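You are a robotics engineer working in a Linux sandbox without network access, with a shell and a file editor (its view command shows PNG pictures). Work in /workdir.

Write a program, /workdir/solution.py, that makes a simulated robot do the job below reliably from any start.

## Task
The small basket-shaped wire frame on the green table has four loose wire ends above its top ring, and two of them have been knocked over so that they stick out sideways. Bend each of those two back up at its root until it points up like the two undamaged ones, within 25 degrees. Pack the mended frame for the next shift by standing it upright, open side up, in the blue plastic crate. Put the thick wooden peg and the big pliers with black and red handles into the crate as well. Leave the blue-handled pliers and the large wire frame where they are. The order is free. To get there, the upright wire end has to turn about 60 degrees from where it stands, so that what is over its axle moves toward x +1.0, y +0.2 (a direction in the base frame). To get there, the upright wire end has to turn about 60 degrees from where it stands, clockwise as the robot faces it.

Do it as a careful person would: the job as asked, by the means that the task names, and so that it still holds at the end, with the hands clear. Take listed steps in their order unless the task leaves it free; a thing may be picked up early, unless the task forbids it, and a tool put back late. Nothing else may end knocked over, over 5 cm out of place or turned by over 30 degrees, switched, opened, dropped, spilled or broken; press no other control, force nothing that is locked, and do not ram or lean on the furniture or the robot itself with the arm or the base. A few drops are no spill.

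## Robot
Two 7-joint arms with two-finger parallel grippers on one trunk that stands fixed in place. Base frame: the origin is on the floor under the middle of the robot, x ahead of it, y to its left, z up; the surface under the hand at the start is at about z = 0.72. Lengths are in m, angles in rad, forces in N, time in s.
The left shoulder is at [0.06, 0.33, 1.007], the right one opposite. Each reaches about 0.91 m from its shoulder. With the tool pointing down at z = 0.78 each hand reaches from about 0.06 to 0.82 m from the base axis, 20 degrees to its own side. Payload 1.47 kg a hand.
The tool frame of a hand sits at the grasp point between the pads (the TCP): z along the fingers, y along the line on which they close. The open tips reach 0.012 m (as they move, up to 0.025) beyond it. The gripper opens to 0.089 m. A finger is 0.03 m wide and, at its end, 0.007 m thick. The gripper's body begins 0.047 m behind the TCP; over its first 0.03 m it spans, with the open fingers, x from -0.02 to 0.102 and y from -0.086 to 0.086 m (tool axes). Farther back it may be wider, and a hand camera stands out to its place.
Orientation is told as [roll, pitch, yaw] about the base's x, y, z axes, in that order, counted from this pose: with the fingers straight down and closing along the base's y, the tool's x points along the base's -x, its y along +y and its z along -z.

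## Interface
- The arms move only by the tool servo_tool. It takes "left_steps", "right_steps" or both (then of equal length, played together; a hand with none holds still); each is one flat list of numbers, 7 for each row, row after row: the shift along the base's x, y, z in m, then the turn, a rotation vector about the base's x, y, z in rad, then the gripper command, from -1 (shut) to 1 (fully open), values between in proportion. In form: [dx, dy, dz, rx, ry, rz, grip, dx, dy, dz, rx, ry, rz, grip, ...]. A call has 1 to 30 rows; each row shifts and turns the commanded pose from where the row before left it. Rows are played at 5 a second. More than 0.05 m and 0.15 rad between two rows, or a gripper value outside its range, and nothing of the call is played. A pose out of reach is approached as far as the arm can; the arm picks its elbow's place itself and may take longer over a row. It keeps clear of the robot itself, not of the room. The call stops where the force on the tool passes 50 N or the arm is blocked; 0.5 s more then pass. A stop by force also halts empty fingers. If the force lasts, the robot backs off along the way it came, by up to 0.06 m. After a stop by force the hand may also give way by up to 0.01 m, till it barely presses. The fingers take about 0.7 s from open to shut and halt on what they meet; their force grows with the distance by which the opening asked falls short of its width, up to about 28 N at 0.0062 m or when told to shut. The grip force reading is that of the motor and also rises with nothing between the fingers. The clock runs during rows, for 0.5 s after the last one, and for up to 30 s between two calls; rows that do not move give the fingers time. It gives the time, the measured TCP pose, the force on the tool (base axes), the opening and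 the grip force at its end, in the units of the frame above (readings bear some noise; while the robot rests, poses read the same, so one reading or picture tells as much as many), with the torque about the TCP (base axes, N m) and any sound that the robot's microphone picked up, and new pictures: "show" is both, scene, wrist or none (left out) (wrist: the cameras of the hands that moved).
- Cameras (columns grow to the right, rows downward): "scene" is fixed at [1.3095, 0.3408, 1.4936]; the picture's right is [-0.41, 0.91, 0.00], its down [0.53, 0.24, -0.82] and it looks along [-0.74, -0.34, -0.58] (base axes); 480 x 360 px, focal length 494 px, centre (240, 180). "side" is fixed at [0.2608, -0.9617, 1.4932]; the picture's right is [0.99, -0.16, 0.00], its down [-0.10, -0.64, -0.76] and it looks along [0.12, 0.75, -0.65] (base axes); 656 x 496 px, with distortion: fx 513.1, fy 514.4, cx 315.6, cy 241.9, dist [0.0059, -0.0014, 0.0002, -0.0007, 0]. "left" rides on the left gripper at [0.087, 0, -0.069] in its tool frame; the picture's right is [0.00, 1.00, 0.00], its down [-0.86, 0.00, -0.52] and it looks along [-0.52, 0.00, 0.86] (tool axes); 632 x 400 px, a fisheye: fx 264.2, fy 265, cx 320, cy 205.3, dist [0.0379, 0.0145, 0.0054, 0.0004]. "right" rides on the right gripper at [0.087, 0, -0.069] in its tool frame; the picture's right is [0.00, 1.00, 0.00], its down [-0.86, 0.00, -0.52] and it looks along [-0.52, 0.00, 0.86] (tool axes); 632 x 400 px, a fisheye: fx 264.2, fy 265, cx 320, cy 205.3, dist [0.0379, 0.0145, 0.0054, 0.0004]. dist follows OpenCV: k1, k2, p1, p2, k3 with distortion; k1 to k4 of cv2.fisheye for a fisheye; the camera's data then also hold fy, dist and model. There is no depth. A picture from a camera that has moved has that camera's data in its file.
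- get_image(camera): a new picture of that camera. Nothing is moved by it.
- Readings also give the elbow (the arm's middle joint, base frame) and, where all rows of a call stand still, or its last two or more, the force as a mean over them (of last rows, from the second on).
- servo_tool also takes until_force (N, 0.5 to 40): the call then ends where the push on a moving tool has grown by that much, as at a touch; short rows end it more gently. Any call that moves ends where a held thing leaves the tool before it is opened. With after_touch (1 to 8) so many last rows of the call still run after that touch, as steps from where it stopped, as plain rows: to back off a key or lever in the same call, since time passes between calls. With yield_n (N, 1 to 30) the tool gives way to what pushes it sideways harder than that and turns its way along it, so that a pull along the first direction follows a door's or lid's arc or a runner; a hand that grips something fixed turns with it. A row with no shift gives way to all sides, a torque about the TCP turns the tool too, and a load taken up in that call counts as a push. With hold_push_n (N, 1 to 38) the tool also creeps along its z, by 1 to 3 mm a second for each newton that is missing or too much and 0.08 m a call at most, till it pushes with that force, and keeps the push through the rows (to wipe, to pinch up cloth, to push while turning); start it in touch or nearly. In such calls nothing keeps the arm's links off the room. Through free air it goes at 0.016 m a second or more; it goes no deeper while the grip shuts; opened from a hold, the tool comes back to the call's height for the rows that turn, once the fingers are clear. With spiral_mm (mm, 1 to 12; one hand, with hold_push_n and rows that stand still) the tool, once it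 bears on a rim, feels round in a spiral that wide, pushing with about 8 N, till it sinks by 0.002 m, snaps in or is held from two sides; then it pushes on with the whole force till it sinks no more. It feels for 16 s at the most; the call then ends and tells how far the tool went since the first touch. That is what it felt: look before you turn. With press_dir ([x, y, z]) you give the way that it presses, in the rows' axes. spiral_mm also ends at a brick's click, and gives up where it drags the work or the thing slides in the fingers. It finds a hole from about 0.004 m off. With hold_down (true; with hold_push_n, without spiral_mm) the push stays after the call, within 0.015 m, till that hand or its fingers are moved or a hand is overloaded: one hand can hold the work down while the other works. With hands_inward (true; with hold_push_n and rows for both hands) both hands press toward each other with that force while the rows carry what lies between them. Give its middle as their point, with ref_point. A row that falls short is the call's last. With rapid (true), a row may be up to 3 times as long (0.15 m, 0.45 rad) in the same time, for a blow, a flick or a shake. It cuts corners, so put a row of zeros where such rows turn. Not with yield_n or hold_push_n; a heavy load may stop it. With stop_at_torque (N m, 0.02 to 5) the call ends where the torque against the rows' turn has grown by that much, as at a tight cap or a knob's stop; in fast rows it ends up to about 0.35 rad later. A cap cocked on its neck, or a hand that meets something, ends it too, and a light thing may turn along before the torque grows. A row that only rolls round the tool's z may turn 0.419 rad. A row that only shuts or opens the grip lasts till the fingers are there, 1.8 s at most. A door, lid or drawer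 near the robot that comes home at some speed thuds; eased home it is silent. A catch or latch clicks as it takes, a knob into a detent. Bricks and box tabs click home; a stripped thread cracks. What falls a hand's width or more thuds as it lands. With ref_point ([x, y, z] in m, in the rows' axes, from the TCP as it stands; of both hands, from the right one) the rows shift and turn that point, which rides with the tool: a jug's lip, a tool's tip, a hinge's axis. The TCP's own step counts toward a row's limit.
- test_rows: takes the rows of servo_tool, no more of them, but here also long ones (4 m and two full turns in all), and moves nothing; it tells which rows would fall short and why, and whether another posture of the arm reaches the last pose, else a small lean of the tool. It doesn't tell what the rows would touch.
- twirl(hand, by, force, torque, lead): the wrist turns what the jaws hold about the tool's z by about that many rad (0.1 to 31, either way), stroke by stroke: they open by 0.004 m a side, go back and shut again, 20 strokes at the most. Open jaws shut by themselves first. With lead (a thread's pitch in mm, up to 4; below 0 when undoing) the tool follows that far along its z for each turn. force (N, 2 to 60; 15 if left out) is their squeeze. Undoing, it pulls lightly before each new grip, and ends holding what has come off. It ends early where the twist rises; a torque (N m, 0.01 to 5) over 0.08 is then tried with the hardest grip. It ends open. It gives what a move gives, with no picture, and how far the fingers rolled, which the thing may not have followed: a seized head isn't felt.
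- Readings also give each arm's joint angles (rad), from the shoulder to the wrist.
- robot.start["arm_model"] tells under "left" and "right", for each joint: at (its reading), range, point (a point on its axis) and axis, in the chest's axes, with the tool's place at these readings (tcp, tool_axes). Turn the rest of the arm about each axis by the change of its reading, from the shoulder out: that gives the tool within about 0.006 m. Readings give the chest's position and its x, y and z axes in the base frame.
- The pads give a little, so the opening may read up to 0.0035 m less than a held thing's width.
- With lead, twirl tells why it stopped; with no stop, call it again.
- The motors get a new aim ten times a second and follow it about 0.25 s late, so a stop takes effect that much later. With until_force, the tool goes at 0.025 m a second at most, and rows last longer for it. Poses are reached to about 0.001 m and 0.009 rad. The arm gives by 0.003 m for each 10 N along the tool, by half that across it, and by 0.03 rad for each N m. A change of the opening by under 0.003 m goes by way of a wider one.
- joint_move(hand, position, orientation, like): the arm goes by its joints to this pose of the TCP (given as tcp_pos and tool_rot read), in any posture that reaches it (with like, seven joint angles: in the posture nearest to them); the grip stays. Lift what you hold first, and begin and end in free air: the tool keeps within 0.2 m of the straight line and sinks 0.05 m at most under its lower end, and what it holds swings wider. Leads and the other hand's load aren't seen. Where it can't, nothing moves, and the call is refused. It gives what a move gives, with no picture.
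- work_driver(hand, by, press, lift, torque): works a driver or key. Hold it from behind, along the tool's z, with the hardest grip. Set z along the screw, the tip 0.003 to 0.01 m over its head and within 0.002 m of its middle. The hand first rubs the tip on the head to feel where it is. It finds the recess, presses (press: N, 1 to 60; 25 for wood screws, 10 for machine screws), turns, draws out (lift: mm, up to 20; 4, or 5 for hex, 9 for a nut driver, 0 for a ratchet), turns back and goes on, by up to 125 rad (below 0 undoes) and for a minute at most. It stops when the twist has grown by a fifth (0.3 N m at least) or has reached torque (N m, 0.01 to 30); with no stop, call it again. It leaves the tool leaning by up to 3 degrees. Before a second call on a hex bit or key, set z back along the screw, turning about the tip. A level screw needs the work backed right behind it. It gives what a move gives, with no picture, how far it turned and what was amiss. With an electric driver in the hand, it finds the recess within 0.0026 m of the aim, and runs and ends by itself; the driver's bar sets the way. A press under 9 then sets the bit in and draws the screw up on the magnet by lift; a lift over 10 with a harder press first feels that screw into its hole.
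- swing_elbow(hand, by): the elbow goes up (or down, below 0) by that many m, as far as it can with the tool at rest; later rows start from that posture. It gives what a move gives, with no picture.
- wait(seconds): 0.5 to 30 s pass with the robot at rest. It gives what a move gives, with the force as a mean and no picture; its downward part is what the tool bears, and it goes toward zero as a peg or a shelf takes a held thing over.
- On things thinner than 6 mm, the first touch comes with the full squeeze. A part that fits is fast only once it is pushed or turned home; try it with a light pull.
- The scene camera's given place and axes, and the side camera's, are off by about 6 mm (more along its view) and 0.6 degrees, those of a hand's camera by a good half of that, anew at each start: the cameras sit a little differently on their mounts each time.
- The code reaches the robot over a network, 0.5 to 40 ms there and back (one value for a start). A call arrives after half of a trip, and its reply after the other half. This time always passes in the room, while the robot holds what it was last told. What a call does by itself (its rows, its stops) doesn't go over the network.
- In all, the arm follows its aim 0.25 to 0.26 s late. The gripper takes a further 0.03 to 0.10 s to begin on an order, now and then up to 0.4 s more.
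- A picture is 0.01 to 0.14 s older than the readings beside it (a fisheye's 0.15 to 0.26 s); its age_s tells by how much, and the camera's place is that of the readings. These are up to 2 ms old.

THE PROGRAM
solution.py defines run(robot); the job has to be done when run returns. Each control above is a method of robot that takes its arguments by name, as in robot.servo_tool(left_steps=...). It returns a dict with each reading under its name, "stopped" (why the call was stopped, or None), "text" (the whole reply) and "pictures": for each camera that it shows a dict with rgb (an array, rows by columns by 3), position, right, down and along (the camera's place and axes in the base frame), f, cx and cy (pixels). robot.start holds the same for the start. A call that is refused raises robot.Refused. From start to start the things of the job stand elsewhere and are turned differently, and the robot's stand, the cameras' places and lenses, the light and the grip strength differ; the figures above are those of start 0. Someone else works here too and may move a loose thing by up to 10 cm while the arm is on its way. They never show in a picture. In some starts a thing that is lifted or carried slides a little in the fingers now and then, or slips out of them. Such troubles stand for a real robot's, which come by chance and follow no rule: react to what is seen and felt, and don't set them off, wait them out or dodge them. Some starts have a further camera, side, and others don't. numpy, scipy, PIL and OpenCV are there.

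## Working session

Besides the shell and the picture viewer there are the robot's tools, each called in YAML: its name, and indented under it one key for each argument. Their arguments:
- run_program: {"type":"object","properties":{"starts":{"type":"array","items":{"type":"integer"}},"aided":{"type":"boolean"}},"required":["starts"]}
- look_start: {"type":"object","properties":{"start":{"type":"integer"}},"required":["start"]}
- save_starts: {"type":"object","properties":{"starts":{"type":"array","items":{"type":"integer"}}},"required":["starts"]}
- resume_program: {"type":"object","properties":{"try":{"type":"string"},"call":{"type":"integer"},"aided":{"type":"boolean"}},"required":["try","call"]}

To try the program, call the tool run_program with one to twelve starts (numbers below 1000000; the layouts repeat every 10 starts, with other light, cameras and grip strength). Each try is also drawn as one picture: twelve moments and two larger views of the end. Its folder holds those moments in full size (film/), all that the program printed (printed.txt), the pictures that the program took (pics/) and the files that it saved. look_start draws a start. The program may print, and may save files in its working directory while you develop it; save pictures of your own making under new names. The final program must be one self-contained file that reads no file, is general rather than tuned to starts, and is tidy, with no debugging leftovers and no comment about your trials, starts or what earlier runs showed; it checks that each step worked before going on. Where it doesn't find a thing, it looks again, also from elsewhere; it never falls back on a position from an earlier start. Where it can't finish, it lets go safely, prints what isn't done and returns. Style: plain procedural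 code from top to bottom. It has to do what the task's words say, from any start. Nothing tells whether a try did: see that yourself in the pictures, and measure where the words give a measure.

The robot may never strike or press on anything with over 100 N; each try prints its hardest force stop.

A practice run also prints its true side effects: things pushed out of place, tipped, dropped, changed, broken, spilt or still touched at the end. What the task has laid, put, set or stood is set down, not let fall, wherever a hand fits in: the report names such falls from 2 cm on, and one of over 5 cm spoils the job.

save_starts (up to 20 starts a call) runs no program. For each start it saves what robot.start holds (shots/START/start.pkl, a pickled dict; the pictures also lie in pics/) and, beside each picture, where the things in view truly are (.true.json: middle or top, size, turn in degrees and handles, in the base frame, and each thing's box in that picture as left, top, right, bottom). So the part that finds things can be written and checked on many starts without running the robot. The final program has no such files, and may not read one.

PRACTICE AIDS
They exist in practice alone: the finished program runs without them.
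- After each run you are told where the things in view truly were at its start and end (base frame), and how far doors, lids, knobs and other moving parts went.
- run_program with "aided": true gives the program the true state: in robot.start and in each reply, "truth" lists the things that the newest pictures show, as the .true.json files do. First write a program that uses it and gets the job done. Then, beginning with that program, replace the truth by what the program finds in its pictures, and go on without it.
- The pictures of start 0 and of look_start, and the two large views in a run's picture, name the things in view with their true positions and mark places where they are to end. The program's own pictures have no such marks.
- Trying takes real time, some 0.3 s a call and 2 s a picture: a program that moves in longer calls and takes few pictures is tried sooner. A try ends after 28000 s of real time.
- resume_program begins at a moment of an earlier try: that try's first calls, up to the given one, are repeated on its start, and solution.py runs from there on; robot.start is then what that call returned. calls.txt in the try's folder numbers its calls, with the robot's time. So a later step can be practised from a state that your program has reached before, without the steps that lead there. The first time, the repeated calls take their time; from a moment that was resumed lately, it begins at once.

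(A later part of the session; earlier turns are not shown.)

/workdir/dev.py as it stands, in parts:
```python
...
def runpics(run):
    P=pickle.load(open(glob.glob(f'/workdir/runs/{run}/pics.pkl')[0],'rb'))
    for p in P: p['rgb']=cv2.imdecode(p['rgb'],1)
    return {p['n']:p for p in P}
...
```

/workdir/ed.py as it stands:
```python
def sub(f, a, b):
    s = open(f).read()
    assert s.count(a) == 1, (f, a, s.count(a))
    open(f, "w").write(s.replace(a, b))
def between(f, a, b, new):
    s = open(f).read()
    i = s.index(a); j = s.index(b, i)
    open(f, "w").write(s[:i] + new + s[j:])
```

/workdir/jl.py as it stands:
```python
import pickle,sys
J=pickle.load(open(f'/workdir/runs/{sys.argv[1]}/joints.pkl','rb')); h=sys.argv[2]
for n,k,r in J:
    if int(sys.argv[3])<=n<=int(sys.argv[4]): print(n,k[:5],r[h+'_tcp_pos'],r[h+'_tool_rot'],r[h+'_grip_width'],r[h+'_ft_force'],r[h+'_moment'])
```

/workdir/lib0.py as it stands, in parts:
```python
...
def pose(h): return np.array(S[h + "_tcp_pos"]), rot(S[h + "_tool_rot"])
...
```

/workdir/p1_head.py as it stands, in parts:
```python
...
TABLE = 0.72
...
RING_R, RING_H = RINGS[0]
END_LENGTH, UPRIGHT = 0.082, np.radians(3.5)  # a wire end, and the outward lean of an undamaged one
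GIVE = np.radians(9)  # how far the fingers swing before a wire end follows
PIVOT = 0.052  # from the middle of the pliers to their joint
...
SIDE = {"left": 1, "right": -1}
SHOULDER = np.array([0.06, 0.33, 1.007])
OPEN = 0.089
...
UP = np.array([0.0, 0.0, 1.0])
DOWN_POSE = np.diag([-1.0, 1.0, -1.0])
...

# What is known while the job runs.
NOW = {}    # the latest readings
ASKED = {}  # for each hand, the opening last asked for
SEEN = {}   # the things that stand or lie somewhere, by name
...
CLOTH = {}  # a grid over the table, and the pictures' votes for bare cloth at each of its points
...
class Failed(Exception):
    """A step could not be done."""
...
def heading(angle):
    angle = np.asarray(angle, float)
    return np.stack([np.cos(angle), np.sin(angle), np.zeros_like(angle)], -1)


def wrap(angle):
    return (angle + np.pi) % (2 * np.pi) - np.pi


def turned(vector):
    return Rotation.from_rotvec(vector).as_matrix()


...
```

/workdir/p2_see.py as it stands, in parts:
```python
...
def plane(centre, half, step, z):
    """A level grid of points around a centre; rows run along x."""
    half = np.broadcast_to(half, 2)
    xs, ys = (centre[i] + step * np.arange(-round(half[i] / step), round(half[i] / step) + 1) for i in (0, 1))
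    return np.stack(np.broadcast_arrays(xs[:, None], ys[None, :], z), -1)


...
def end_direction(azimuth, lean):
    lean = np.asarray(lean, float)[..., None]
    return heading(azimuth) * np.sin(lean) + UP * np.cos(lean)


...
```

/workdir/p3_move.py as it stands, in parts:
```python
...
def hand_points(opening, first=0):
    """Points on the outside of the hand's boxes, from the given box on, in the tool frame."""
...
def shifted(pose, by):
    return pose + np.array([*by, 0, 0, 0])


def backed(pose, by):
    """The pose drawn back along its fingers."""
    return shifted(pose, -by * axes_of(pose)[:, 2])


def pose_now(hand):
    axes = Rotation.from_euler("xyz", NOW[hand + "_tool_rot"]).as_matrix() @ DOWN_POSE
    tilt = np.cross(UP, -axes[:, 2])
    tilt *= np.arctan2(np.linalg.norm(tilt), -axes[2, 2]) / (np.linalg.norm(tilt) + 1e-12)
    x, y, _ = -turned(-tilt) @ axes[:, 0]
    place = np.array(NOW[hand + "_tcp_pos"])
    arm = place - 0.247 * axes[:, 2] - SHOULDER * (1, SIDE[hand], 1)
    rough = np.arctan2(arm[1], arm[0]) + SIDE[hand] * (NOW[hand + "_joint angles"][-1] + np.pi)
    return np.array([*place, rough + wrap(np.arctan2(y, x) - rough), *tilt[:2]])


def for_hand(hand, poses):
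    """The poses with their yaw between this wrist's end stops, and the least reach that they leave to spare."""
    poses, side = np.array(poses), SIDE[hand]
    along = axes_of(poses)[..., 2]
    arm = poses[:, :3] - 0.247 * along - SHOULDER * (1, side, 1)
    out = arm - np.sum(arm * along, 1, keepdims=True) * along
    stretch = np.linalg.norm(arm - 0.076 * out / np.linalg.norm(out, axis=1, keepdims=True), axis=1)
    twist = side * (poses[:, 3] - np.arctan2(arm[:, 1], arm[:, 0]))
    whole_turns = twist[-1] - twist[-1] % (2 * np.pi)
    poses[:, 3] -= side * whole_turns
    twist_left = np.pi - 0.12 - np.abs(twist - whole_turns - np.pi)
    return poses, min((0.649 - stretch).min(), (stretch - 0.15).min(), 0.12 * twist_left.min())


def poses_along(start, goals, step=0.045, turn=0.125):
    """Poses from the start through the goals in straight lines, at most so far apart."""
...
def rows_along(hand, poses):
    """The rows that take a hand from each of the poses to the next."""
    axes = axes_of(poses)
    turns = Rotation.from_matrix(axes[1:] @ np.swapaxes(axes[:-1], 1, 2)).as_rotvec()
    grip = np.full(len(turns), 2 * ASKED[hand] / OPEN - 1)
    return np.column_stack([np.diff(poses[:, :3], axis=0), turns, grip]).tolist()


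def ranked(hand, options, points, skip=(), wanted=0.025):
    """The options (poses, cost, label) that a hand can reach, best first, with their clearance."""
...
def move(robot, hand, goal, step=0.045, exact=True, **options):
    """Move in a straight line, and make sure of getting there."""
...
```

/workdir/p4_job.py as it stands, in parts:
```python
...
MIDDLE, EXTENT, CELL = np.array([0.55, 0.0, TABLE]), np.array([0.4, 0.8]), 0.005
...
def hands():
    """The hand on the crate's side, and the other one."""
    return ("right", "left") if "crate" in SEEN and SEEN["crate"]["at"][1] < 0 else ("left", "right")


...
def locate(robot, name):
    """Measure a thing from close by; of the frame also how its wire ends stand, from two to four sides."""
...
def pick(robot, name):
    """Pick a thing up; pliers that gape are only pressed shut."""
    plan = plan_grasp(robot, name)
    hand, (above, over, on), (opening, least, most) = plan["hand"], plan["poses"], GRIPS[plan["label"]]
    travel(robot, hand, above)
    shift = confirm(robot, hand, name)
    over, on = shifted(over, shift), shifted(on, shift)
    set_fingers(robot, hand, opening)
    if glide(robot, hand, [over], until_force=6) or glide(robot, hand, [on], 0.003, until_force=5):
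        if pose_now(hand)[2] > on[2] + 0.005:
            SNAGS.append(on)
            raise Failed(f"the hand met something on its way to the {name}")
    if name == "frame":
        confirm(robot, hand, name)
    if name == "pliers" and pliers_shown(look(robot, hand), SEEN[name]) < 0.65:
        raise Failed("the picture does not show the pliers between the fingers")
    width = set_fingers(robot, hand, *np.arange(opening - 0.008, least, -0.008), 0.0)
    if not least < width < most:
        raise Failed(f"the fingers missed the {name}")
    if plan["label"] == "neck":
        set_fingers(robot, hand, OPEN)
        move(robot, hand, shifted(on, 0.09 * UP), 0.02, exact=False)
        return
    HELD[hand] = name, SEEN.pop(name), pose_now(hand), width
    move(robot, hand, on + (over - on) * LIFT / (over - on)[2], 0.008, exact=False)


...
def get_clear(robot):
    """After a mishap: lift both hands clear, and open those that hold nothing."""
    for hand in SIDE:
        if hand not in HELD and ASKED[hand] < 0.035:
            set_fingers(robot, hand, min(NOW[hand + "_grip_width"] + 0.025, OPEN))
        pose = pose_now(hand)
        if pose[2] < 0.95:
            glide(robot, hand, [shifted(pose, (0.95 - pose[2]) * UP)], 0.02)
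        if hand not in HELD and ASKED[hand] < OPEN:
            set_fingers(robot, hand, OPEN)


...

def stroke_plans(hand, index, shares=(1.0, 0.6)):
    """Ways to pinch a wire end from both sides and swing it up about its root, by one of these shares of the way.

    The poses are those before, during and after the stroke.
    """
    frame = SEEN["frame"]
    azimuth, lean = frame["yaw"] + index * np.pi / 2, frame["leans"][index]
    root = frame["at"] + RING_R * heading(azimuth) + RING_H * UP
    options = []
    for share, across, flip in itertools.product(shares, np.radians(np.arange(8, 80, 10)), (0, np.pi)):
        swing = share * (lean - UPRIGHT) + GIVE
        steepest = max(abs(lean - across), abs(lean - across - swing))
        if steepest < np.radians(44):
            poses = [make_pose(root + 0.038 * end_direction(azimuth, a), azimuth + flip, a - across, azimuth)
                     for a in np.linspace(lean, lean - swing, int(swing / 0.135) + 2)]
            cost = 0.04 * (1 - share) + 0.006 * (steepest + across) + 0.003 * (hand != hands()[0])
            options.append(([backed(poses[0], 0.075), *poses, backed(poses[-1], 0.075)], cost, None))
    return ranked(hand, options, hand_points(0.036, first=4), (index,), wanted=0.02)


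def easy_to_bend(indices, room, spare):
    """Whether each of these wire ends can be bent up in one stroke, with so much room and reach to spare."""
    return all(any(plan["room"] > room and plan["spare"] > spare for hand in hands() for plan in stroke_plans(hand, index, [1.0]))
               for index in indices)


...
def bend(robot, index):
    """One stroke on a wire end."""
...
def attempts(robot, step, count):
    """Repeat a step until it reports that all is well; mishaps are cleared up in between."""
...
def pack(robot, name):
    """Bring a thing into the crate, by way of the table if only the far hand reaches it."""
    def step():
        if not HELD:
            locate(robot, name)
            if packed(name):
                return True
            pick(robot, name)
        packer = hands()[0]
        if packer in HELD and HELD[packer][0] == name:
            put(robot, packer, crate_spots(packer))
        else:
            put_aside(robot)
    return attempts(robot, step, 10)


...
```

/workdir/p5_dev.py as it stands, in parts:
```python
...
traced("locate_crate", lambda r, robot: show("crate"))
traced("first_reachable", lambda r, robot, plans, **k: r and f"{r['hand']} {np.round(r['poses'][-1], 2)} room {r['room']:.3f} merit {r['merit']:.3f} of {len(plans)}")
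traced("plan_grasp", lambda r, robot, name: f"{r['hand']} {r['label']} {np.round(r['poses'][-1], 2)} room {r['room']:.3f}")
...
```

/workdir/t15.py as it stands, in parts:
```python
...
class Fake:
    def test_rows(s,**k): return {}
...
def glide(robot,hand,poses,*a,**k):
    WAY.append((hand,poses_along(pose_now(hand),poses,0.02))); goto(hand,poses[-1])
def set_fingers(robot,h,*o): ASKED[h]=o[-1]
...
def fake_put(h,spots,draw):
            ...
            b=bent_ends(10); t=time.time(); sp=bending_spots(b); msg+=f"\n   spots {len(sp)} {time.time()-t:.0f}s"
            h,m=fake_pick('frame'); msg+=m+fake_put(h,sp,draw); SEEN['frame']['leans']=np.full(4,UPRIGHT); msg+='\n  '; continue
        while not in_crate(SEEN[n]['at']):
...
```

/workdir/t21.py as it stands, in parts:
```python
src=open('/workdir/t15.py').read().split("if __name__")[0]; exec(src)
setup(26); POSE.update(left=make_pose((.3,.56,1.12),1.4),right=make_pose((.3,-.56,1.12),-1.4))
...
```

```bash
cd /workdir; python3 jl.py 023_start12 left 100 114; python3 jl.py 023_start12 right 100 114; for r in runs/02[13]_*; do echo -n "$r "; grep "pick frame" $r/log.txt | head -1 | awk '{printf "%s ", $9}'; grep "locate frame" $r/log.txt | sed 's/.*leans//; s/sure.*//' | head -6 | tr -d '\n' | tr -s ' '; echo; done
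```

```text
101 servo [0.3353, -0.2533, 0.9809] [-0.3, -0.503, 1.162] 0.0889 [0.4, -0.1, -0.1] [-0.02, -0.02, -0.03]
102 servo [0.3164, -0.2699, 0.9804] [-0.004, -0.656, 0.598] 0.0889 [-0.2, -0.1, 0.7] [-0.01, -0.01, -0.02]
103 servo [0.3182, -0.2694, 0.8933] [0.004, -0.67, 0.592] 0.0889 [-0.6, -0.5, -0.2] [0.06, -0.03, 0.03]
104 wait [0.3182, -0.2696, 0.8935] [0.002, -0.668, 0.592] 0.0889 [0.5, 0.6, -0.4] [-0.01, 0.02, 0.04]
106 servo [0.3182, -0.2696, 0.8935] [0.002, -0.668, 0.592] 0.036 [0.4, 0.1, -0.3] [0.0, 0.02, 0.0]
107 servo [0.3532, -0.2471, 0.8357] [-0.006, -0.662, 0.597] 0.036 [0.6, 0.3, 0.4] [0.01, -0.01, 0.0]
108 wait [0.353, -0.2471, 0.8358] [-0.006, -0.662, 0.597] 0.036 [-0.6, -0.3, 0.6] [0.04, -0.02, -0.01]
110 servo [0.353, -0.2471, 0.8357] [-0.006, -0.662, 0.597] 0.0021 [0.5, 0.1, -0.6] [0.01, -0.02, 0.04]
111 servo [0.3837, -0.2254, 0.8576] [0.0, 0.583, 0.589] 0.0017 [-0.6, -0.8, 0.6] [0.02, -0.08, 0.02]
112 servo [0.3847, -0.2251, 0.8575] [0.0, 0.581, 0.592] 0.036 [0.7, 1.4, 0.4] [0.01, 0.0, 0.03]
113 servo [0.4182, -0.2016, 0.9206] [0.0, 0.581, 0.59] 0.036 [-0.5, 0.0, 0.4] [-0.01, -0.01, 0.0]
114 servo [0.4177, -0.2018, 0.9203] [0.002, 0.59, 0.591] 0.0888 [-0.2, 0.0, 0.4] [-0.02, 0.02, 0.0]
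101 servo [0.2991, -0.5596, 1.1207] [0.002, 0.002, -1.4] 0.0886 [-0.2, 0.1, -0.3] [0.02, -0.02, 0.01]
102 servo [0.2991, -0.5596, 1.1207] [0.002, 0.002, -1.4] 0.0886 [-0.9, 0.0, -1.2] [-0.02, -0.04, -0.01]
103 servo [0.2992, -0.5596, 1.1206] [0.002, 0.002, -1.4] 0.0886 [-0.1, 0.5, 0.1] [0.01, 0.03, 0.0]
104 wait [0.2992, -0.5596, 1.1206] [0.002, 0.002, -1.4] 0.0886 [-0.1, 0.2, 0.1] [-0.01, -0.03, -0.02]
106 servo [0.2991, -0.5596, 1.1206] [0.002, 0.002, -1.4] 0.0886 [-0.1, 0.7, -0.3] [-0.03, 0.02, 0.0]
107 servo [0.2991, -0.5596, 1.1206] [0.002, 0.002, -1.4] 0.0886 [0.5, -0.2, 0.5] [-0.03, -0.01, -0.01]
108 wait [0.2991, -0.5596, 1.1206] [0.002, 0.002, -1.4] 0.0886 [0.1, -0.5, -0.2] [-0.01, -0.03, 0.02]
110 servo [0.2991, -0.5596, 1.1206] [0.002, 0.002, -1.4] 0.0886 [0.4, -0.5, -0.7] [0.0, 0.02, 0.0]
111 servo [0.2992, -0.5595, 1.1206] [0.002, 0.002, -1.4] 0.0886 [0.5, 1.3, 0.1] [0.01, 0.02, -0.01]
112 servo [0.2991, -0.5597, 1.1207] [0.002, 0.002, -1.4] 0.0886 [0.0, 0.5, 0.7] [0.01, 0.01, 0.02]
113 servo [0.2992, -0.5595, 1.1207] [0.002, 0.002, -1.4] 0.0886 [0.3, -0.1, 0.4] [0.0, -0.03, -0.01]
114 servo [0.2992, -0.5596, 1.1206] [0.002, 0.002, -1.4] 0.0886 [0.1, 0.2, 0.3] [0.0, 0.0, 0.01]
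runs/021_start0 25.6  [ 4 61 62 4] [ 4 65 64 3] [ 4 63 66 4] [ 4 60 0 5] [4 6 2 3] [4 5 1 3] 
runs/021_start2 19.6  [ 3 65 66 4] [ 4 65 66 4] [ 4 63 67 4] [ 4 63 6 4] [ 4 12 4 5] [ 4 12 4 5] 
runs/021_start3 26.0  [ 4 67 63 4] [ 2 65 67 4] [ 5 64 65 4] [ 5 66 6 4] [ 4 -1 6 4] [ 4 -1 6 4] 
runs/021_start4 26.1  [ 4 70 65 4] [ 3 63 70 6] [ 5 65 63 4] [ 5 0 64 4] [4 0 2 4] [ 4 -2 2 4] 
runs/021_start6 24.0  [ 4 66 64 4] [ 4 65 66 4] [64 66 4 5] [63 12 2 4] [ 3 8 -1 4] [ 4 -3 2 4] 
runs/021_start9 25.9  [ 4 65 64 4] [ 4 65 64 4] [ 4 62 66 5] [ 4 63 5 5] [4 6 4 5] [4 6 4 4] 
runs/023_start11 17.5  [ 4 64 65 4] [ 4 64 65 4] [64 65 4 4] [63 62 4 4] [15 63 4 4] [16 63 4 4] 
runs/023_start12 19.1  [ 4 66 65 4] [ 4 67 65 4] [ 4 64 66 4] [ 4 63 62 4] [ 4 59 65 4] [ 4 60 63 4] 
runs/023_start13 21.5  [ 4 65 68 4] [ 4 64 70 4] [ 4 65 64 4] [ 5 13 65 4] [ 2 12 17 4] [ 4 14 13 4] 
runs/023_start15 26.2  [64 65 4 5] [65 65 4 5] [ 4 65 65 5] [ 4 64 0 4] [ 4 -2 0 2] [4 0 0 3] 
runs/023_start16 25.8  [ 0 65 68 4] [ 2 65 69 4] [65 66 5 4] [64 -2 6 4] [-4 -2 6 4] [-4 1 5 4] 
runs/023_start17 20.9  [ 4 66 65 4] [ 4 65 64 4] [65 63 4 4] [ 8 62 4 4] [ 8 16 3 4] [8 8 4 4] 
runs/023_start18 26.4  [ 4 65 69 6] [ 4 65 67 6] [ 4 4 65 65] [ 4 5 4 64] [5 4 4 6] [5 4 4 6] 
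runs/023_start19 21.6  [ 4 66 65 4] [ 4 66 65 4] [ 4 64 66 4] [ 4 63 4 5] [4 4 4 4] [4 4 4 4] 
runs/023_start30 26.1  [ 4 65 64 4] [ 4 64 64 4] [ 4 63 63 5] [ 4 63 0 5] [ 4 -1 0 5] [ 4 -2 0 6] 
runs/023_start6 24.5  [ 4 64 67 5] [ 4 66 68 4] [64 61 -4 4] [-3 66 5 4] [ 3 12 3 3] [-1 12 1 4] 
```

```bash
cd /workdir && cp p?_*.py bak/ && python3 - <<'E'
from ed import *
between('p3_move.py','def pose_now(hand):','def for_hand(hand, poses):','''def pose_of(place, axes, rough_yaw):
    """The pose that has these tool axes, with its yaw within half a turn of a rough one."""
    tilt = np.cross(UP, -axes[:, 2])
    tilt *= np.arctan2(np.linalg.norm(tilt), -axes[2, 2]) / (np.linalg.norm(tilt) + 1e-12)
    x, y, _ = -turned(-tilt) @ axes[:, 0]
    return np.array([*place, rough_yaw + wrap(np.arctan2(y, x) - rough_yaw), *tilt[:2]])


def pose_now(hand):
    place = np.array(NOW[hand + "_tcp_pos"])
    axes = Rotation.from_euler("xyz", NOW[hand + "_tool_rot"]).as_matrix() @ DOWN_POSE
    arm = place - 0.247 * axes[:, 2] - SHOULDER * (1, SIDE[hand], 1)
    return pose_of(place, axes, np.arctan2(arm[1], arm[0]) + SIDE[hand] * (NOW[hand + "_joint angles"][-1] + np.pi))


''')
between('p4_job.py','def stroke_plans(hand, index','def easy_to_bend','''def pinch_poses(frame, index, leans, skew, across, flip):
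    """Poses that hold a wire end at each of some leans.

    The fingers close along its axle but for the skew, and the wire crosses their pads at an angle.
    """
    azimuth = frame["yaw"] + index * np.pi / 2
    root, axle = frame["at"] + RING_R * heading(azimuth) + (RING_H + 0.002) * UP, heading(azimuth + np.pi / 2)
    poses, yaw = [], azimuth
    for lean in leans:
        wire, inward = end_direction(azimuth, [lean, lean - np.pi / 2])
        y = flip * (np.cos(skew) * axle + np.sin(skew) * inward)
        z = -np.cos(across) * wire - np.sin(across) * (np.cos(skew) * inward - np.sin(skew) * axle)
        poses.append(pose_of(root + 0.038 * wire, np.column_stack([np.cross(y, z), y, z]), yaw))
        yaw = poses[-1][3]
    return poses


def stroke_plans(hand, index, shares=(1.0, 0.6)):
    """Ways to pinch a wire end and swing it up about its root, by one of these shares of the way.

    The poses are those before, during and after the stroke.
    """
    frame, options = SEEN["frame"], []
    lean = frame["leans"][index]
    for share, (skew, across), side, flip in itertools.product(shares, np.radians(PINCHES), (-1, 1), (-1, 1)):
        swing = share * (lean - UPRIGHT) + GIVE
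        poses = pinch_poses(frame, index, np.linspace(lean, lean - swing, int(swing / 0.135) + 2), side * skew, across, flip)
        steepest = max(np.hypot(*pose[4:]) for pose in poses)
        cost = 0.04 * (1 - share) + 0.01 * steepest + 0.01 * np.cos(skew) + 0.003 * (hand != hands()[0])
        options.append(([backed(poses[0], 0.075), *poses, backed(poses[-1], 0.075)], cost, (side * skew, across)))
    return ranked(hand, options, hand_points(0.036, first=4), (index,), wanted=0.02)


''')
sub('p1_head.py','''
# What is known while''','''# Ways to pinch a wire end (degrees): how far the closing line is skewed from its axle, and how it crosses the pads.
PINCHES = ((50, 35), (60, 20), (60, 35), (75, 15), (90, 0))

# What is known while''')
E
cat > mkx.py <<'E'
"""mkx.py RUN CALL body.py : experiment = sources + restored SEEN + body"""
import sys,pickle,base64
exec(open('/workdir/dev.py').read())
P=runpics(sys.argv[1]); n=int(sys.argv[2]); k=min(m for m in P if m>n)
blob=base64.b64encode(pickle.dumps((P[k]['seen'],))).decode()
src=''.join(open(f).read() for f in ('p1_head.py','p2_see.py','p3_move.py','p4_job.py'))
src+=f'''

import pickle, base64
def restore(robot):
    NOW.update(robot.start); ASKED.update(left=OPEN, right=OPEN)
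    CLOTH["grid"] = plane(MIDDLE, EXTENT, CELL, TABLE); CLOTH["votes"] = np.zeros(CLOTH["grid"].shape[:2])
    SEEN.update(pickle.loads(base64.b64decode("{blob}"))[0])
'''
open('solution.py','w').write(src+open(sys.argv[3]).read())
print('seen from pic',k,{a:np.round(b['at'],3) for a,b in P[k]['seen'].items()})
E
cat > x4.py <<'E'
def hinges(robot):
    r = robot.get_image(camera=hands()[0]); out = []
    for t in r["truth"]:
        if t["name"].startswith("upright wire end"): out.append((t["name"][17:] or "root", np.round(t["pivot"][:2], 2).tolist(), t["now"]))
        if t["name"] == "small started wire frame": out.append((t["centre"], t.get("yaw"), t.get("tilt")))
    return out
_fr = first_reachable
def first_reachable(robot, plans, needed=True):
    p = _fr(robot, plans, needed)
    if p and len(p["poses"]) > 3: print("plan", p["hand"], np.degrees(p["label"]), round(p["room"], 3), round(p["spare"], 3), np.round(p["poses"][1], 2))
    return p
_pl = play
def play(robot, hand, rows, **o):
    s = _pl(robot, hand, rows, **o)
    if ASKED[hand] == 0: print("  ", s, NOW[hand + "_grip_width"], NOW[hand + "_ft_force"], NOW[hand + "_moment"], hinges(robot) if hand == hands()[0] else "")
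    return s
def run(robot):
    global PINCHES
    restore(robot)
    for index, pinch in EXP:
        PINCHES = (pinch,)
        try: bend(robot, index)
        except Failed as e: print("failed", e); get_clear(robot)
        locate(robot, "frame"); f = SEEN["frame"]
        print("after", np.round(f["at"], 3), round(np.degrees(f["yaw"])), np.round(np.degrees(f["leans"])), hinges(robot))
EXP = [(2, (60, 30)), (1, (90, 0))]
E
python3 mkx.py 023_start12 99 x4.py
```

```text
seen from pic 105 {'peg': array([ 0.622, -0.155,  0.72 ]), 'crate': array([0.63 , 0.307, 0.72 ]), 'big frame': array([ 0.617, -0.493,  0.72 ]), 'pliers': array([0.571, 0.295, 0.733]), 'frame': array([ 0.455, -0.178,  0.72 ])}
```

resume_program:
  try: "023_start12"
  call: 99
  aided: true

```text
start 12: the program ran to its end; ended at 209 s after 40 calls; force stops 0; side effects: none; picture: runs/024_start12/film.png
truly, at the start (base frame, m): small started wire frame middle [0.59, 0.0, 0.77], turned 180.0 degrees; crate top [0.631, 0.309, 0.733], turned 180.0 degrees; thick wooden mandrel middle [0.625, -0.155, 0.78], turned -143.0 degrees; combination pliers middle [0.364, -0.282, 0.728], turned -82.0 degrees; raised wire end tip middle [0.564, -0.443, 0.987], turned to -0.0 degrees (shut 0.0, open 178.0); raised wire end middle middle [0.545, -0.458, 0.977], turned to 0.0 degrees (shut 0.0, open 178.0); small blue pliers middle [0.369, 0.05, 0.727], turned -85.0 degrees; pliers handle middle [0.393, 0.062, 0.726], turned to 6.0 degrees (shut 0.0, open 32.0)
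truly, at the end (base frame, m): upright wire end middle [0.376, -0.23, 0.823], turned to -60.0 degrees (shut 0.0, open 178.0); small started wire frame middle [0.454, -0.177, 0.77], turned -159.0 degrees; crate top [0.631, 0.309, 0.733], turned 180.0 degrees; thick wooden mandrel middle [0.625, -0.155, 0.78], turned -143.0 degrees; combination pliers middle [0.559, 0.294, 0.741], turned -92.0 degrees; upright wire end tip middle [0.408, -0.11, 0.886], turned to 0.1 degrees (shut 0.0, open 178.0); upright wire end tip middle [0.528, -0.127, 0.882], turned to -0.0 degrees (shut 0.0, open 178.0); upright wire end tip middle [0.504, -0.252, 0.879], turned to -0.0 degrees (shut 0.0, open 178.0); upright wire end middle middle [0.503, -0.25, 0.851], turned to -0.0 degrees (shut 0.0, open 178.0); upright wire end middle [0.502, -0.249, 0.828], turned to -0.0 degrees (shut 0.0, open 178.0); upright wire end middle middle [0.361, -0.24, 0.833], turned to -0.0 degrees (shut 0.0, open 178.0); upright wire end tip middle [0.34, -0.254, 0.845], turned to -0.0 degrees (shut 0.0, open 178.0); raised wire end middle [0.53, -0.467, 0.966], turned to -0.0 degrees (shut 0.0, open 178.0); raised wire end middle middle [0.545, -0.458, 0.977], turned to 0.0 degrees (shut 0.0, open 178.0); raised wire end tip middle [0.564, -0.443, 0.987], turned to -0.0 degrees (shut 0.0, open 178.0); pliers handle middle [0.393, 0.062, 0.726], turned to 6.0 degrees (shut 0.0, open 32.0)
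truly, parts that move: raised wire end tip turns from 0 (shut) to 178 (open) degrees: -0 at the start, -0 to -0 on the way, -0 at the end; raised wire end middle turns from 0 (shut) to 178 (open) degrees: 0 at the start, 0 to 0 on the way, 0 at the end; pliers handle turns from 0 (shut) to 32 (open) degrees: 6 at the start, 6 to 6 on the way, 6 at the end; pliers handle turns from 0 (shut) to 32 (open) degrees: 6 at the start, 6 to 6 on the way, 6 at the end; pliers handle turns from 0 (shut) to 32 (open) degrees: 1 at the start, -0 to 1 on the way, -0 at the end; pliers handle turns from 0 (shut) to 32 (open) degrees: -0 at the start, -0 to -0 on the way, -0 at the end; pliers handle turns from 0 (shut) to 32 (open) degrees: -0 at the start, -0 to -0 on the way, -0 at the end; pliers handle turns from 0 (shut) to 32 (open) degrees: -0 at the start, -0 to -0 on the way, -0 at the end
failed no way for a hand to get there
after [ 0.455 -0.178  0.72 ] 34 [ 4. 64. 65.  4.] [([0.454, -0.179, 0.77], -160.0, 0), ('tip', [0.53, -0.13], -0.0), ('tip', [0.5, -0.25], -0.0), ('middle', [0.37, -0.24], -0.0), ('middle', [0.4, -0.09], 0.0), ('tip', [0.35, -0.25], -0.0), ('tip', [0.38, -0.07], -0.0)]
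plan left [-90.   0.] 0.058 0.072 [ 0.39 -0.08  0.84  0.59 -0.93 -0.63]
   None 0.002 [-0.3, 0.6, 0.9] [0.02, 0.04, -0.04] [('root', [0.38, -0.23], -60.0), ('root', [0.41, -0.11], -60.8), ([0.454, -0.179, 0.771], -160.0, 0), ('middle', [0.4, -0.09], 0.0), ('tip', [0.38, -0.07], 0.0), ('middle', [0.53, -0.13], 0.0), ('tip', [0.53, -0.13], -0.0), ('middle', [0.37, -0.24], -0.0), ('tip', [0.35, -0.25], -0.0), ('middle', [0.5, -0.25], -0.0), ('tip', [0.5, -0.25], -0.0)]
   None 0.002 [-0.5, 0.4, 2.6] [-0.17, -0.04, -0.01] [('root', [0.38, -0.23], -60.0), ('root', [0.4, -0.11], 7.8), ([0.453, -0.177, 0.771], -159.0, 0), ('middle', [0.41, -0.11], -0.0), ('tip', [0.41, -0.11], 0.1), ('middle', [0.52, -0.13], 0.0), ('root', [0.52, -0.13], -0.0), ('middle', [0.37, -0.23], -0.0), ('tip', [0.35, -0.25], -0.0), ('middle', [0.5, -0.25], -0.0), ('root', [0.5, -0.25], -0.0), ('tip', [0.5, -0.25], -0.0)]
after [ 0.454 -0.176  0.72 ] 34 [ 4. -5. 65.  3.] [([0.454, -0.177, 0.77], -159.0, 0), ('tip', [0.41, -0.11], 0.1), ('tip', [0.53, -0.13], -0.0), ('tip', [0.5, -0.25], -0.0)]
```

```bash
cd /workdir && cat > x5.py <<'E'
def run(robot):
    global PINCHES, GIVE
    restore(robot); GIVE = np.radians(2)
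    PINCHES = ((50, 35), (60, 20), (60, 35), (75, 15), (90, 0))
    for index in (1, 2):
        for h in SIDE:
            plans = stroke_plans(h, index, [1.0])
            for p in plans[:5]:
                rows = rows_along(h, poses_along(pose_now(h), p["poses"], 0.3, 0.8))
                r = robot.test_rows(**{h + "_steps": sum(rows, [])})
                print(index, h, np.round(np.degrees(p["label"])), round(p["room"], 3), round(p["spare"], 3), np.round(p["poses"][1, 3:], 2), len(rows), [r[k][:170] for k in r if "fall short" in k])
    PINCHES = ((50, 35),)
    bend(robot, 1)
E
python3 - <<'E'
s=open('/workdir/x4.py').read(); open('/workdir/x6.py','w').write(s[:s.index('def run(')]+open('/workdir/x5.py').read())
E
python3 mkx.py 023_start12 99 x6.py
```

```text
seen from pic 105 {'peg': array([ 0.622, -0.155,  0.72 ]), 'crate': array([0.63 , 0.307, 0.72 ]), 'big frame': array([ 0.617, -0.493,  0.72 ]), 'pliers': array([0.571, 0.295, 0.733]), 'frame': array([ 0.455, -0.178,  0.72 ])}
```

resume_program:
  try: "023_start12"
  call: 99
  aided: true

```text
start 12: the program ran to its end; ended at 188 s after 31 calls; force stops 0; side effects: none; picture: runs/025_start12/film.png
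truly, at the start (base frame, m): small started wire frame middle [0.59, 0.0, 0.77], turned 180.0 degrees; crate top [0.631, 0.309, 0.733], turned 180.0 degrees; thick wooden mandrel middle [0.625, -0.155, 0.78], turned -143.0 degrees; combination pliers middle [0.364, -0.282, 0.728], turned -82.0 degrees; raised wire end tip middle [0.564, -0.443, 0.987], turned to -0.0 degrees (shut 0.0, open 178.0); raised wire end middle middle [0.545, -0.458, 0.977], turned to 0.0 degrees (shut 0.0, open 178.0); small blue pliers middle [0.369, 0.05, 0.727], turned -85.0 degrees; pliers handle middle [0.393, 0.062, 0.726], turned to 6.0 degrees (shut 0.0, open 32.0)
truly, at the end (base frame, m): upright wire end middle [0.377, -0.228, 0.823], turned to -60.0 degrees (shut 0.0, open 178.0); small started wire frame middle [0.456, -0.177, 0.77], turned -161.0 degrees; crate top [0.631, 0.309, 0.733], turned 180.0 degrees; thick wooden mandrel middle [0.625, -0.155, 0.78], turned -143.0 degrees; combination pliers middle [0.559, 0.294, 0.741], turned -92.0 degrees; upright wire end tip middle [0.407, -0.1, 0.886], turned to 0.1 degrees (shut 0.0, open 178.0); upright wire end middle middle [0.408, -0.103, 0.854], turned to -0.2 degrees (shut 0.0, open 178.0); upright wire end middle middle [0.361, -0.238, 0.833], turned to -0.0 degrees (shut 0.0, open 178.0); upright wire end tip middle [0.531, -0.129, 0.882], turned to -0.0 degrees (shut 0.0, open 178.0); upright wire end middle middle [0.529, -0.13, 0.852], turned to 0.0 degrees (shut 0.0, open 178.0); upright wire end tip middle [0.504, -0.253, 0.879], turned to -0.0 degrees (shut 0.0, open 178.0); pliers handle middle [0.393, 0.062, 0.726], turned to 6.0 degrees (shut 0.0, open 32.0); small blue pliers middle [0.369, 0.05,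 0.727], turned -85.0 degrees; steel parts dish middle [0.38, 0.73, 0.741], turned 180.0 degrees; long cut length of wire middle [0.32, 0.395, 0.721]; wire S-hook middle [0.46, 0.62, 0.722], turned -55.0 degrees
truly, parts that move: raised wire end tip turns from 0 (shut) to 178 (open) degrees: -0 at the start, -0 to -0 on the way, -0 at the end; raised wire end middle turns from 0 (shut) to 178 (open) degrees: 0 at the start, 0 to 0 on the way, 0 at the end; pliers handle turns from 0 (shut) to 32 (open) degrees: 6 at the start, 6 to 6 on the way, 6 at the end; upright wire end turns from 0 (shut) to 178 (open) degrees: -60 at the start, -60 to -60 on the way, -60 at the end; upright wire end tip turns from 0 (shut) to 178 (open) degrees: -0 at the start, -0 to -0 on the way, -0 at the end; upright wire end tip turns from 0 (shut) to 178 (open) degrees: -0 at the start, -0 to -0 on the way, -0 at the end; upright wire end middle turns from 0 (shut) to 178 (open) degrees: 0 at the start, 0 to 0 on the way, 0 at the end; upright wire end tip turns from 0 (shut) to 178 (open) degrees: -0 at the start, -0 to -0 on the way, -0 at the end
1 left [-90.   0.] 0.064 0.072 [ 3.74 -0.92 -0.62] 13 []
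1 left [90.  0.] 0.064 0.072 [ 3.74 -0.92 -0.62] 13 []
1 left [-90.   0.] 0.064 0.072 [ 0.59 -0.92 -0.62] 17 []
1 left [90.  0.] 0.064 0.072 [ 0.59 -0.92 -0.62] 17 []
1 left [-75.  15.] 0.068 0.071 [ 4.15 -0.67 -0.82] 13 []
1 right [-90.   0.] 0.064 0.193 [-2.55 -0.92 -0.62] 14 ['row 12, 13, 14 (row 12: the arm would meet the other arm; short by 0.004 m and 0.105 rad; no clear posture reaches the last pose from here; it does with the tool turned b']
1 right [90.  0.] 0.064 0.193 [-2.55 -0.92 -0.62] 14 ['row 12, 13, 14 (row 12: the arm would meet the other arm; short by 0.004 m and 0.105 rad; no clear posture reaches the last pose from here; it does with the tool turned b']
1 right [-75.  15.] 0.068 0.137 [-2.13 -0.67 -0.82] 13 ['row 11, 12, 13 (row 11: the arm would meet the other arm; short by 0.005 m and 0.14 rad; another posture of the arm reaches the last pose)']
1 right [75. 15.] 0.044 0.131 [-2.96 -1.01 -0.32] 14 ['row 12, 13, 14 (row 12: the arm would meet the other arm; short by 0.006 m and 0.175 rad; no clear posture reaches the last pose from here)']
1 right [-60.  35.] 0.057 0.069 [-1.72 -0.26 -0.87] 13 []
2 left [75. 15.] 0.068 0.06 [ 1.74  0.33 -1.05] 15 ['row 4, 5, 6, 7 (row 4: the arm would meet the other arm; short by 0.054 m and 0.663 rad; another posture of the arm reaches the last pose)']
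2 left [50. 35.] 0.023 0.043 [ 4.33 -0.03 -0.84] 13 []
2 left [60. 35.] 0.057 0.154 [ 1.32 -0.07 -0.93] 16 ['row 5, 6 (row 5: the arm would meet the other arm; short by 0.008 m and 0.122 rad; another posture of the arm reaches the last pose)']
2 left [50. 35.] 0.054 0.145 [ 1.19 -0.03 -0.84] 16 []
2 left [60. 20.] 0.056 0.085 [ 1.45  0.23 -0.97] 16 ['row 5, 6, 7 (row 5: the arm would meet the other arm; short by 0.038 m and 0.506 rad; another posture of the arm reaches the last pose)']
2 right [-50.  35.] 0.0 0.024 [-3.15  0.79 -0.28] 14 []
2 right [-60.  35.] -0.005 0.032 [-3.28  0.89 -0.29] 14 []
plan right [-50.  35.] 0.055 0.089 [ 0.39 -0.08  0.84 -1.58 -0.26 -0.76]
   None 0.002 [0.4, -0.3, 0.1] [0.09, 0.05, 0.01] 
   None 0.002 [0.0, 0.1, 0.8] [-0.04, -0.11, 0.02]
```

```bash
cd /workdir && python3 - <<'E'
from ed import *
between('p3_move.py','def pose_of(place, axes, rough_yaw):','def for_hand(hand, poses):','''def poses_of(places, axes):
    """The poses that have these places and tool axes, in turn."""
    tilts = np.cross(UP, -axes[:, :, 2])
    sines = np.linalg.norm(tilts, axis=1, keepdims=True)
    tilts *= np.arctan2(sines, -axes[:, 2:, 2]) / (sines + 1e-12)
    x, y, _ = -(turned(-tilts) @ axes)[:, :, 0].T
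    return np.column_stack([places, np.unwrap(np.arctan2(y, x)), tilts[:, :2]])


def pose_now(hand):
    axes = Rotation.from_euler("xyz", NOW[hand + "_tool_rot"]).as_matrix() @ DOWN_POSE
    pose = poses_of([NOW[hand + "_tcp_pos"]], axes[None])[0]
    arm = pose[:3] - 0.247 * axes[:, 2] - SHOULDER * (1, SIDE[hand], 1)
    rough = np.arctan2(arm[1], arm[0]) + SIDE[hand] * (NOW[hand + "_joint angles"][-1] + np.pi)
    pose[3] = rough + wrap(pose[3] - rough)
    return pose


''')
sub('p3_move.py','''    return poses, min((0.649 - stretch).min(), (stretch - 0.15).min(), 0.12 * twist_left.min())''','''    return poses, np.min([0.649 - stretch, stretch - 0.15, arm[:, 0] - 0.14, 0.12 * twist_left])''')
between('p4_job.py','def pinch_poses(','def easy_to_bend','''def pinch_poses(frame, index, leans, skew, across, flip):
    """Poses that hold a wire end at each of some leans, with one of the PINCHES."""
    azimuth = frame["yaw"] + index * np.pi / 2
    root, axle = frame["at"] + RING_R * heading(azimuth) + (RING_H + 0.002) * UP, heading(azimuth + np.pi / 2)
    wire, inward = end_direction(azimuth, [leans, leans - np.pi / 2])
    y = flip * (np.cos(skew) * axle + np.sin(skew) * inward)
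    z = -np.cos(across) * wire - np.sin(across) * (np.cos(skew) * inward - np.sin(skew) * axle)
    return poses_of(root + 0.041 * wire, np.stack([np.cross(y, z), y, z], -1))


def stroke_plans(hand, index):
    """Ways to pinch a wire end and swing it up about its root; the poses are before, during and after the stroke."""
    frame, options = SEEN["frame"], []
    swing = frame["leans"][index] - UPRIGHT + GIVE
    leans = frame["leans"][index] - np.linspace(0, swing, int(swing / 0.135) + 2)
    for (skew, across), flip in itertools.product(np.radians(PINCHES), (-1, 1)):
        poses = pinch_poses(frame, index, leans, skew, across, flip)
        steepest = np.hypot(*poses[:, 4:].T).max()
        if steepest < 1.2:
            cost = 0.01 * (steepest + np.cos(skew)) + 0.003 * (hand != hands()[0])
            options.append(([backed(poses[0], 0.075), *poses, backed(poses[-1], 0.075)], cost, (skew, across)))
    return ranked(hand, options, hand_points(0.036, first=2), (index,), wanted=0.02)


''')
sub('p4_job.py','''    return all(any(plan["room"] > room and plan["spare"] > spare for hand in hands() for plan in stroke_plans(hand, index, [1.0]))
               for index in indices)''','''    return all(any(plan["room"] > room and plan["spare"] > spare for hand in hands() for plan in stroke_plans(hand, i))
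               for i in indices)''')
sub('p1_head.py','''# Ways to pinch a wire end (degrees): how far the closing line is skewed from its axle, and how it crosses the pads.
PINCHES = ((50, 35), (60, 20), (60, 35), (75, 15), (90, 0))''','''# Ways to pinch a wire end (degrees): the closing line's skew from the end's axle, and the wire's slant on the pads.
# The greater the skew, the less the stroke depends on friction, but the further the hand has to lean.
PINCHES = ((90, 0), (70, 20), (-70, 20), (52, 35), (-52, 35))''')
sub('p1_head.py','GIVE = np.radians(9)','GIVE = np.radians(3)')
sub('p4_job.py','''            glide(robot, hand, [shifted(pose, (0.95 - pose[2]) * UP)], 0.02)''','''            back = backed(pose, 0.075)
            glide(robot, hand, [back, shifted(back, max(0.95 - back[2], 0) * UP)], 0.02)''')
sub('p4_job.py','''    if not least < width < most:
        raise Failed(f"the fingers missed the {name}")
    if plan["label"] == "neck":
        set_fingers(robot, hand, OPEN)
        move(robot, hand, shifted(on, 0.09 * UP), 0.02, exact=False)
        return
''','''    if plan["label"] == "neck":
        get_clear(robot)
        return
    if not least < width < most:
        raise Failed(f"the fingers missed the {name}")
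''')
sub('p4_job.py','return attempts(robot, step, 10)','return attempts(robot, step, 16)')
sub('p5_dev.py','''room {r['room']:.3f} merit''','''{np.round(np.degrees(r['label'])) if len(r['poses']) > 3 else ''} room {r['room']:.3f} spare {r['spare']:.3f} merit''')
E
sed -i 's/sp=bending_spots(b); msg+=f"\\n   spots {len(sp)} {time.time()-t:.0f}s"/sp=bending_spots(b); msg+=f"\\n   spots {len(sp)} {time.time()-t:.0f}s"/' t15.py
python3 - <<'E'
from ed import *
sub('/workdir/t15.py',"msg+=m+fake_put(h,sp,draw); SEEN","msg+=m+fake_put(h,sp,draw); msg+=' '+str([[(p['hand'][0],int(np.degrees(p['label'][0])),round(p['room'],3),round(p['spare'],3)) for p in sorted(stroke_plans('left',i)+stroke_plans('right',i),key=lambda p:-p['merit'])[:1]] for i in b]).replace('np.float64',''); SEEN")
E
python3 t15.py 0 1 2 3 4 5 6 7 8 9 | grep spots | cut -c1-200; grep -n "call\|FAILED\|find_crate" runs/023_start17/log.txt | cut -c1-200
```

```text
   spots 12 1s | fra l rin 0.012 > [ 0.57 -0.2 ] r0.081 zmax 0.04 turn 0.3 0s [[('l', 52, (0.047), (0.036))], [('l', -52, (0.025), (0.065))]]
   spots 12 1s | fra l rin 0.012 > [ 0.55 -0.12] r0.070 zmax 0.04 turn 0.7 0s [[('l', 70, (0.053), (0.059))], [('l', -52, (0.025), (0.068))]]
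   spots 12 1s | fra l rin 0.012 > [ 0.47 -0.2 ] r0.057 zmax 0.04 turn 0.7 0s [[('l', -70, (0.021), (0.144))], [('l', 52, (0.025), (0.06))]]
   spots 12 6s | fra l rin 0.014 > [ 0.51 -0.02] r0.036 zmax 0.04 turn 1.0 0s [[('l', 52, (0.019), (0.022))], [('l', 52, (0.047), (0.077))]]
   spots 12 3s | fra l rin 0.012 > [0.51 0.  ] r0.021 zmax 0.04 turn 2.4 0s [[('r', 52, (0.02), (0.054))], [('l', 70, (0.041), (0.048))]]
   spots 12 1s | fra l rin 0.014 > [ 0.57 -0.18] r0.088 zmax 0.04 turn 0.7 0s [[('l', 52, (0.047), (0.026))], [('l', 90, (0.059), (0.064))]]
   spots 12 3s | fra l rin 0.012 > [ 0.43 -0.14] r0.038 zmax 0.04 turn 1.0 0s [[('l', 52, (0.024), (0.07))], [('l', -70, (0.04), (0.135))]]
   spots 12 1s | fra l rin 0.012 > [ 0.49 -0.18] r0.067 zmax 0.04 turn 0.7 0s [[('l', 52, (0.025), (0.036))], [('l', -52, (0.025), (0.068))]]
   spots 12 2s | fra l rin 0.012 > [ 0.51 -0.02] r0.091 zmax 0.04 turn 1.0 0s [[('l', 52, (0.047), (0.072))], [('l', 52, (0.018), (0.027))]]
   spots 12 1s | fra l rin 0.012 > [ 0.55 -0.12] r0.072 zmax 0.04 turn 1.0 0s [[('l', 90, (0.049), (0.069))], [('l', -52, (0.028), (0.088))]]
2:[6] #4 find_crate [0.634 0.308 0.72 ] 0.96  (0.3s)
4:[24] #13 find_crate [0.631 0.303 0.72 ] 0.97  (0.2s)
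6:[31] #17 find_crate [0.63 0.31 0.72] 0.97  (0.3s)
28:[97]   call 56 stopped in row 25 (right hand): the force on the tool changed by as much as was asked [0.3933, -0.2171, 0.7455] {'right_ft_force': [-0.2, 0.5, -2.2], 'right_grip_force': 22.4}
43:[155] #85 find_crate [0.63  0.306 0.72 ] 0.97 check (0.0s)
44:[163]   call 87 stopped in row 24 (left hand): the force on the tool changed by as much as was asked; [0.5722, 0.3114, 0.7545] {'left_ft_force': [0.1, 0.0, -2.8], 'left_grip_force': 22.9}
67:[212]   call 119 stopped in row 24 (left hand): the force on the tool changed by as much as was asked; [0.5424, -0.1377, 0.8051] {'left_ft_force': [0.2, 0.5, -0.9], 'left_grip_force': 21.2}
140:[391] #234 find_crate [0.63  0.306 0.72 ] 0.97 check (0.0s)
141:[398]   call 236 stopped in row 23 (left hand): the force on the tool changed by as much as was asked; [0.616, 0.3136, 0.8209] {'left_ft_force': [0.3, -0.2, 0.0], 'left_grip_force': 20.5}
160:[470] #274 find_crate [0.63  0.306 0.72 ] 0.87 check (0.0s)
162:[474] #278 find_crate [0.631 0.304 0.72 ] 0.97  (0.2s)
164:[486] #283 find_crate [0.631 0.308 0.72 ] 0.98  (0.2s)
166:[504]   call 287 stopped in row 23 (left hand): the force on the tool changed by as much as was asked; [0.5104, 0.273, 0.8221] {'left_ft_force': [-0.4, -0.7, -0.6], 'left_grip_force': 22.2}
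```

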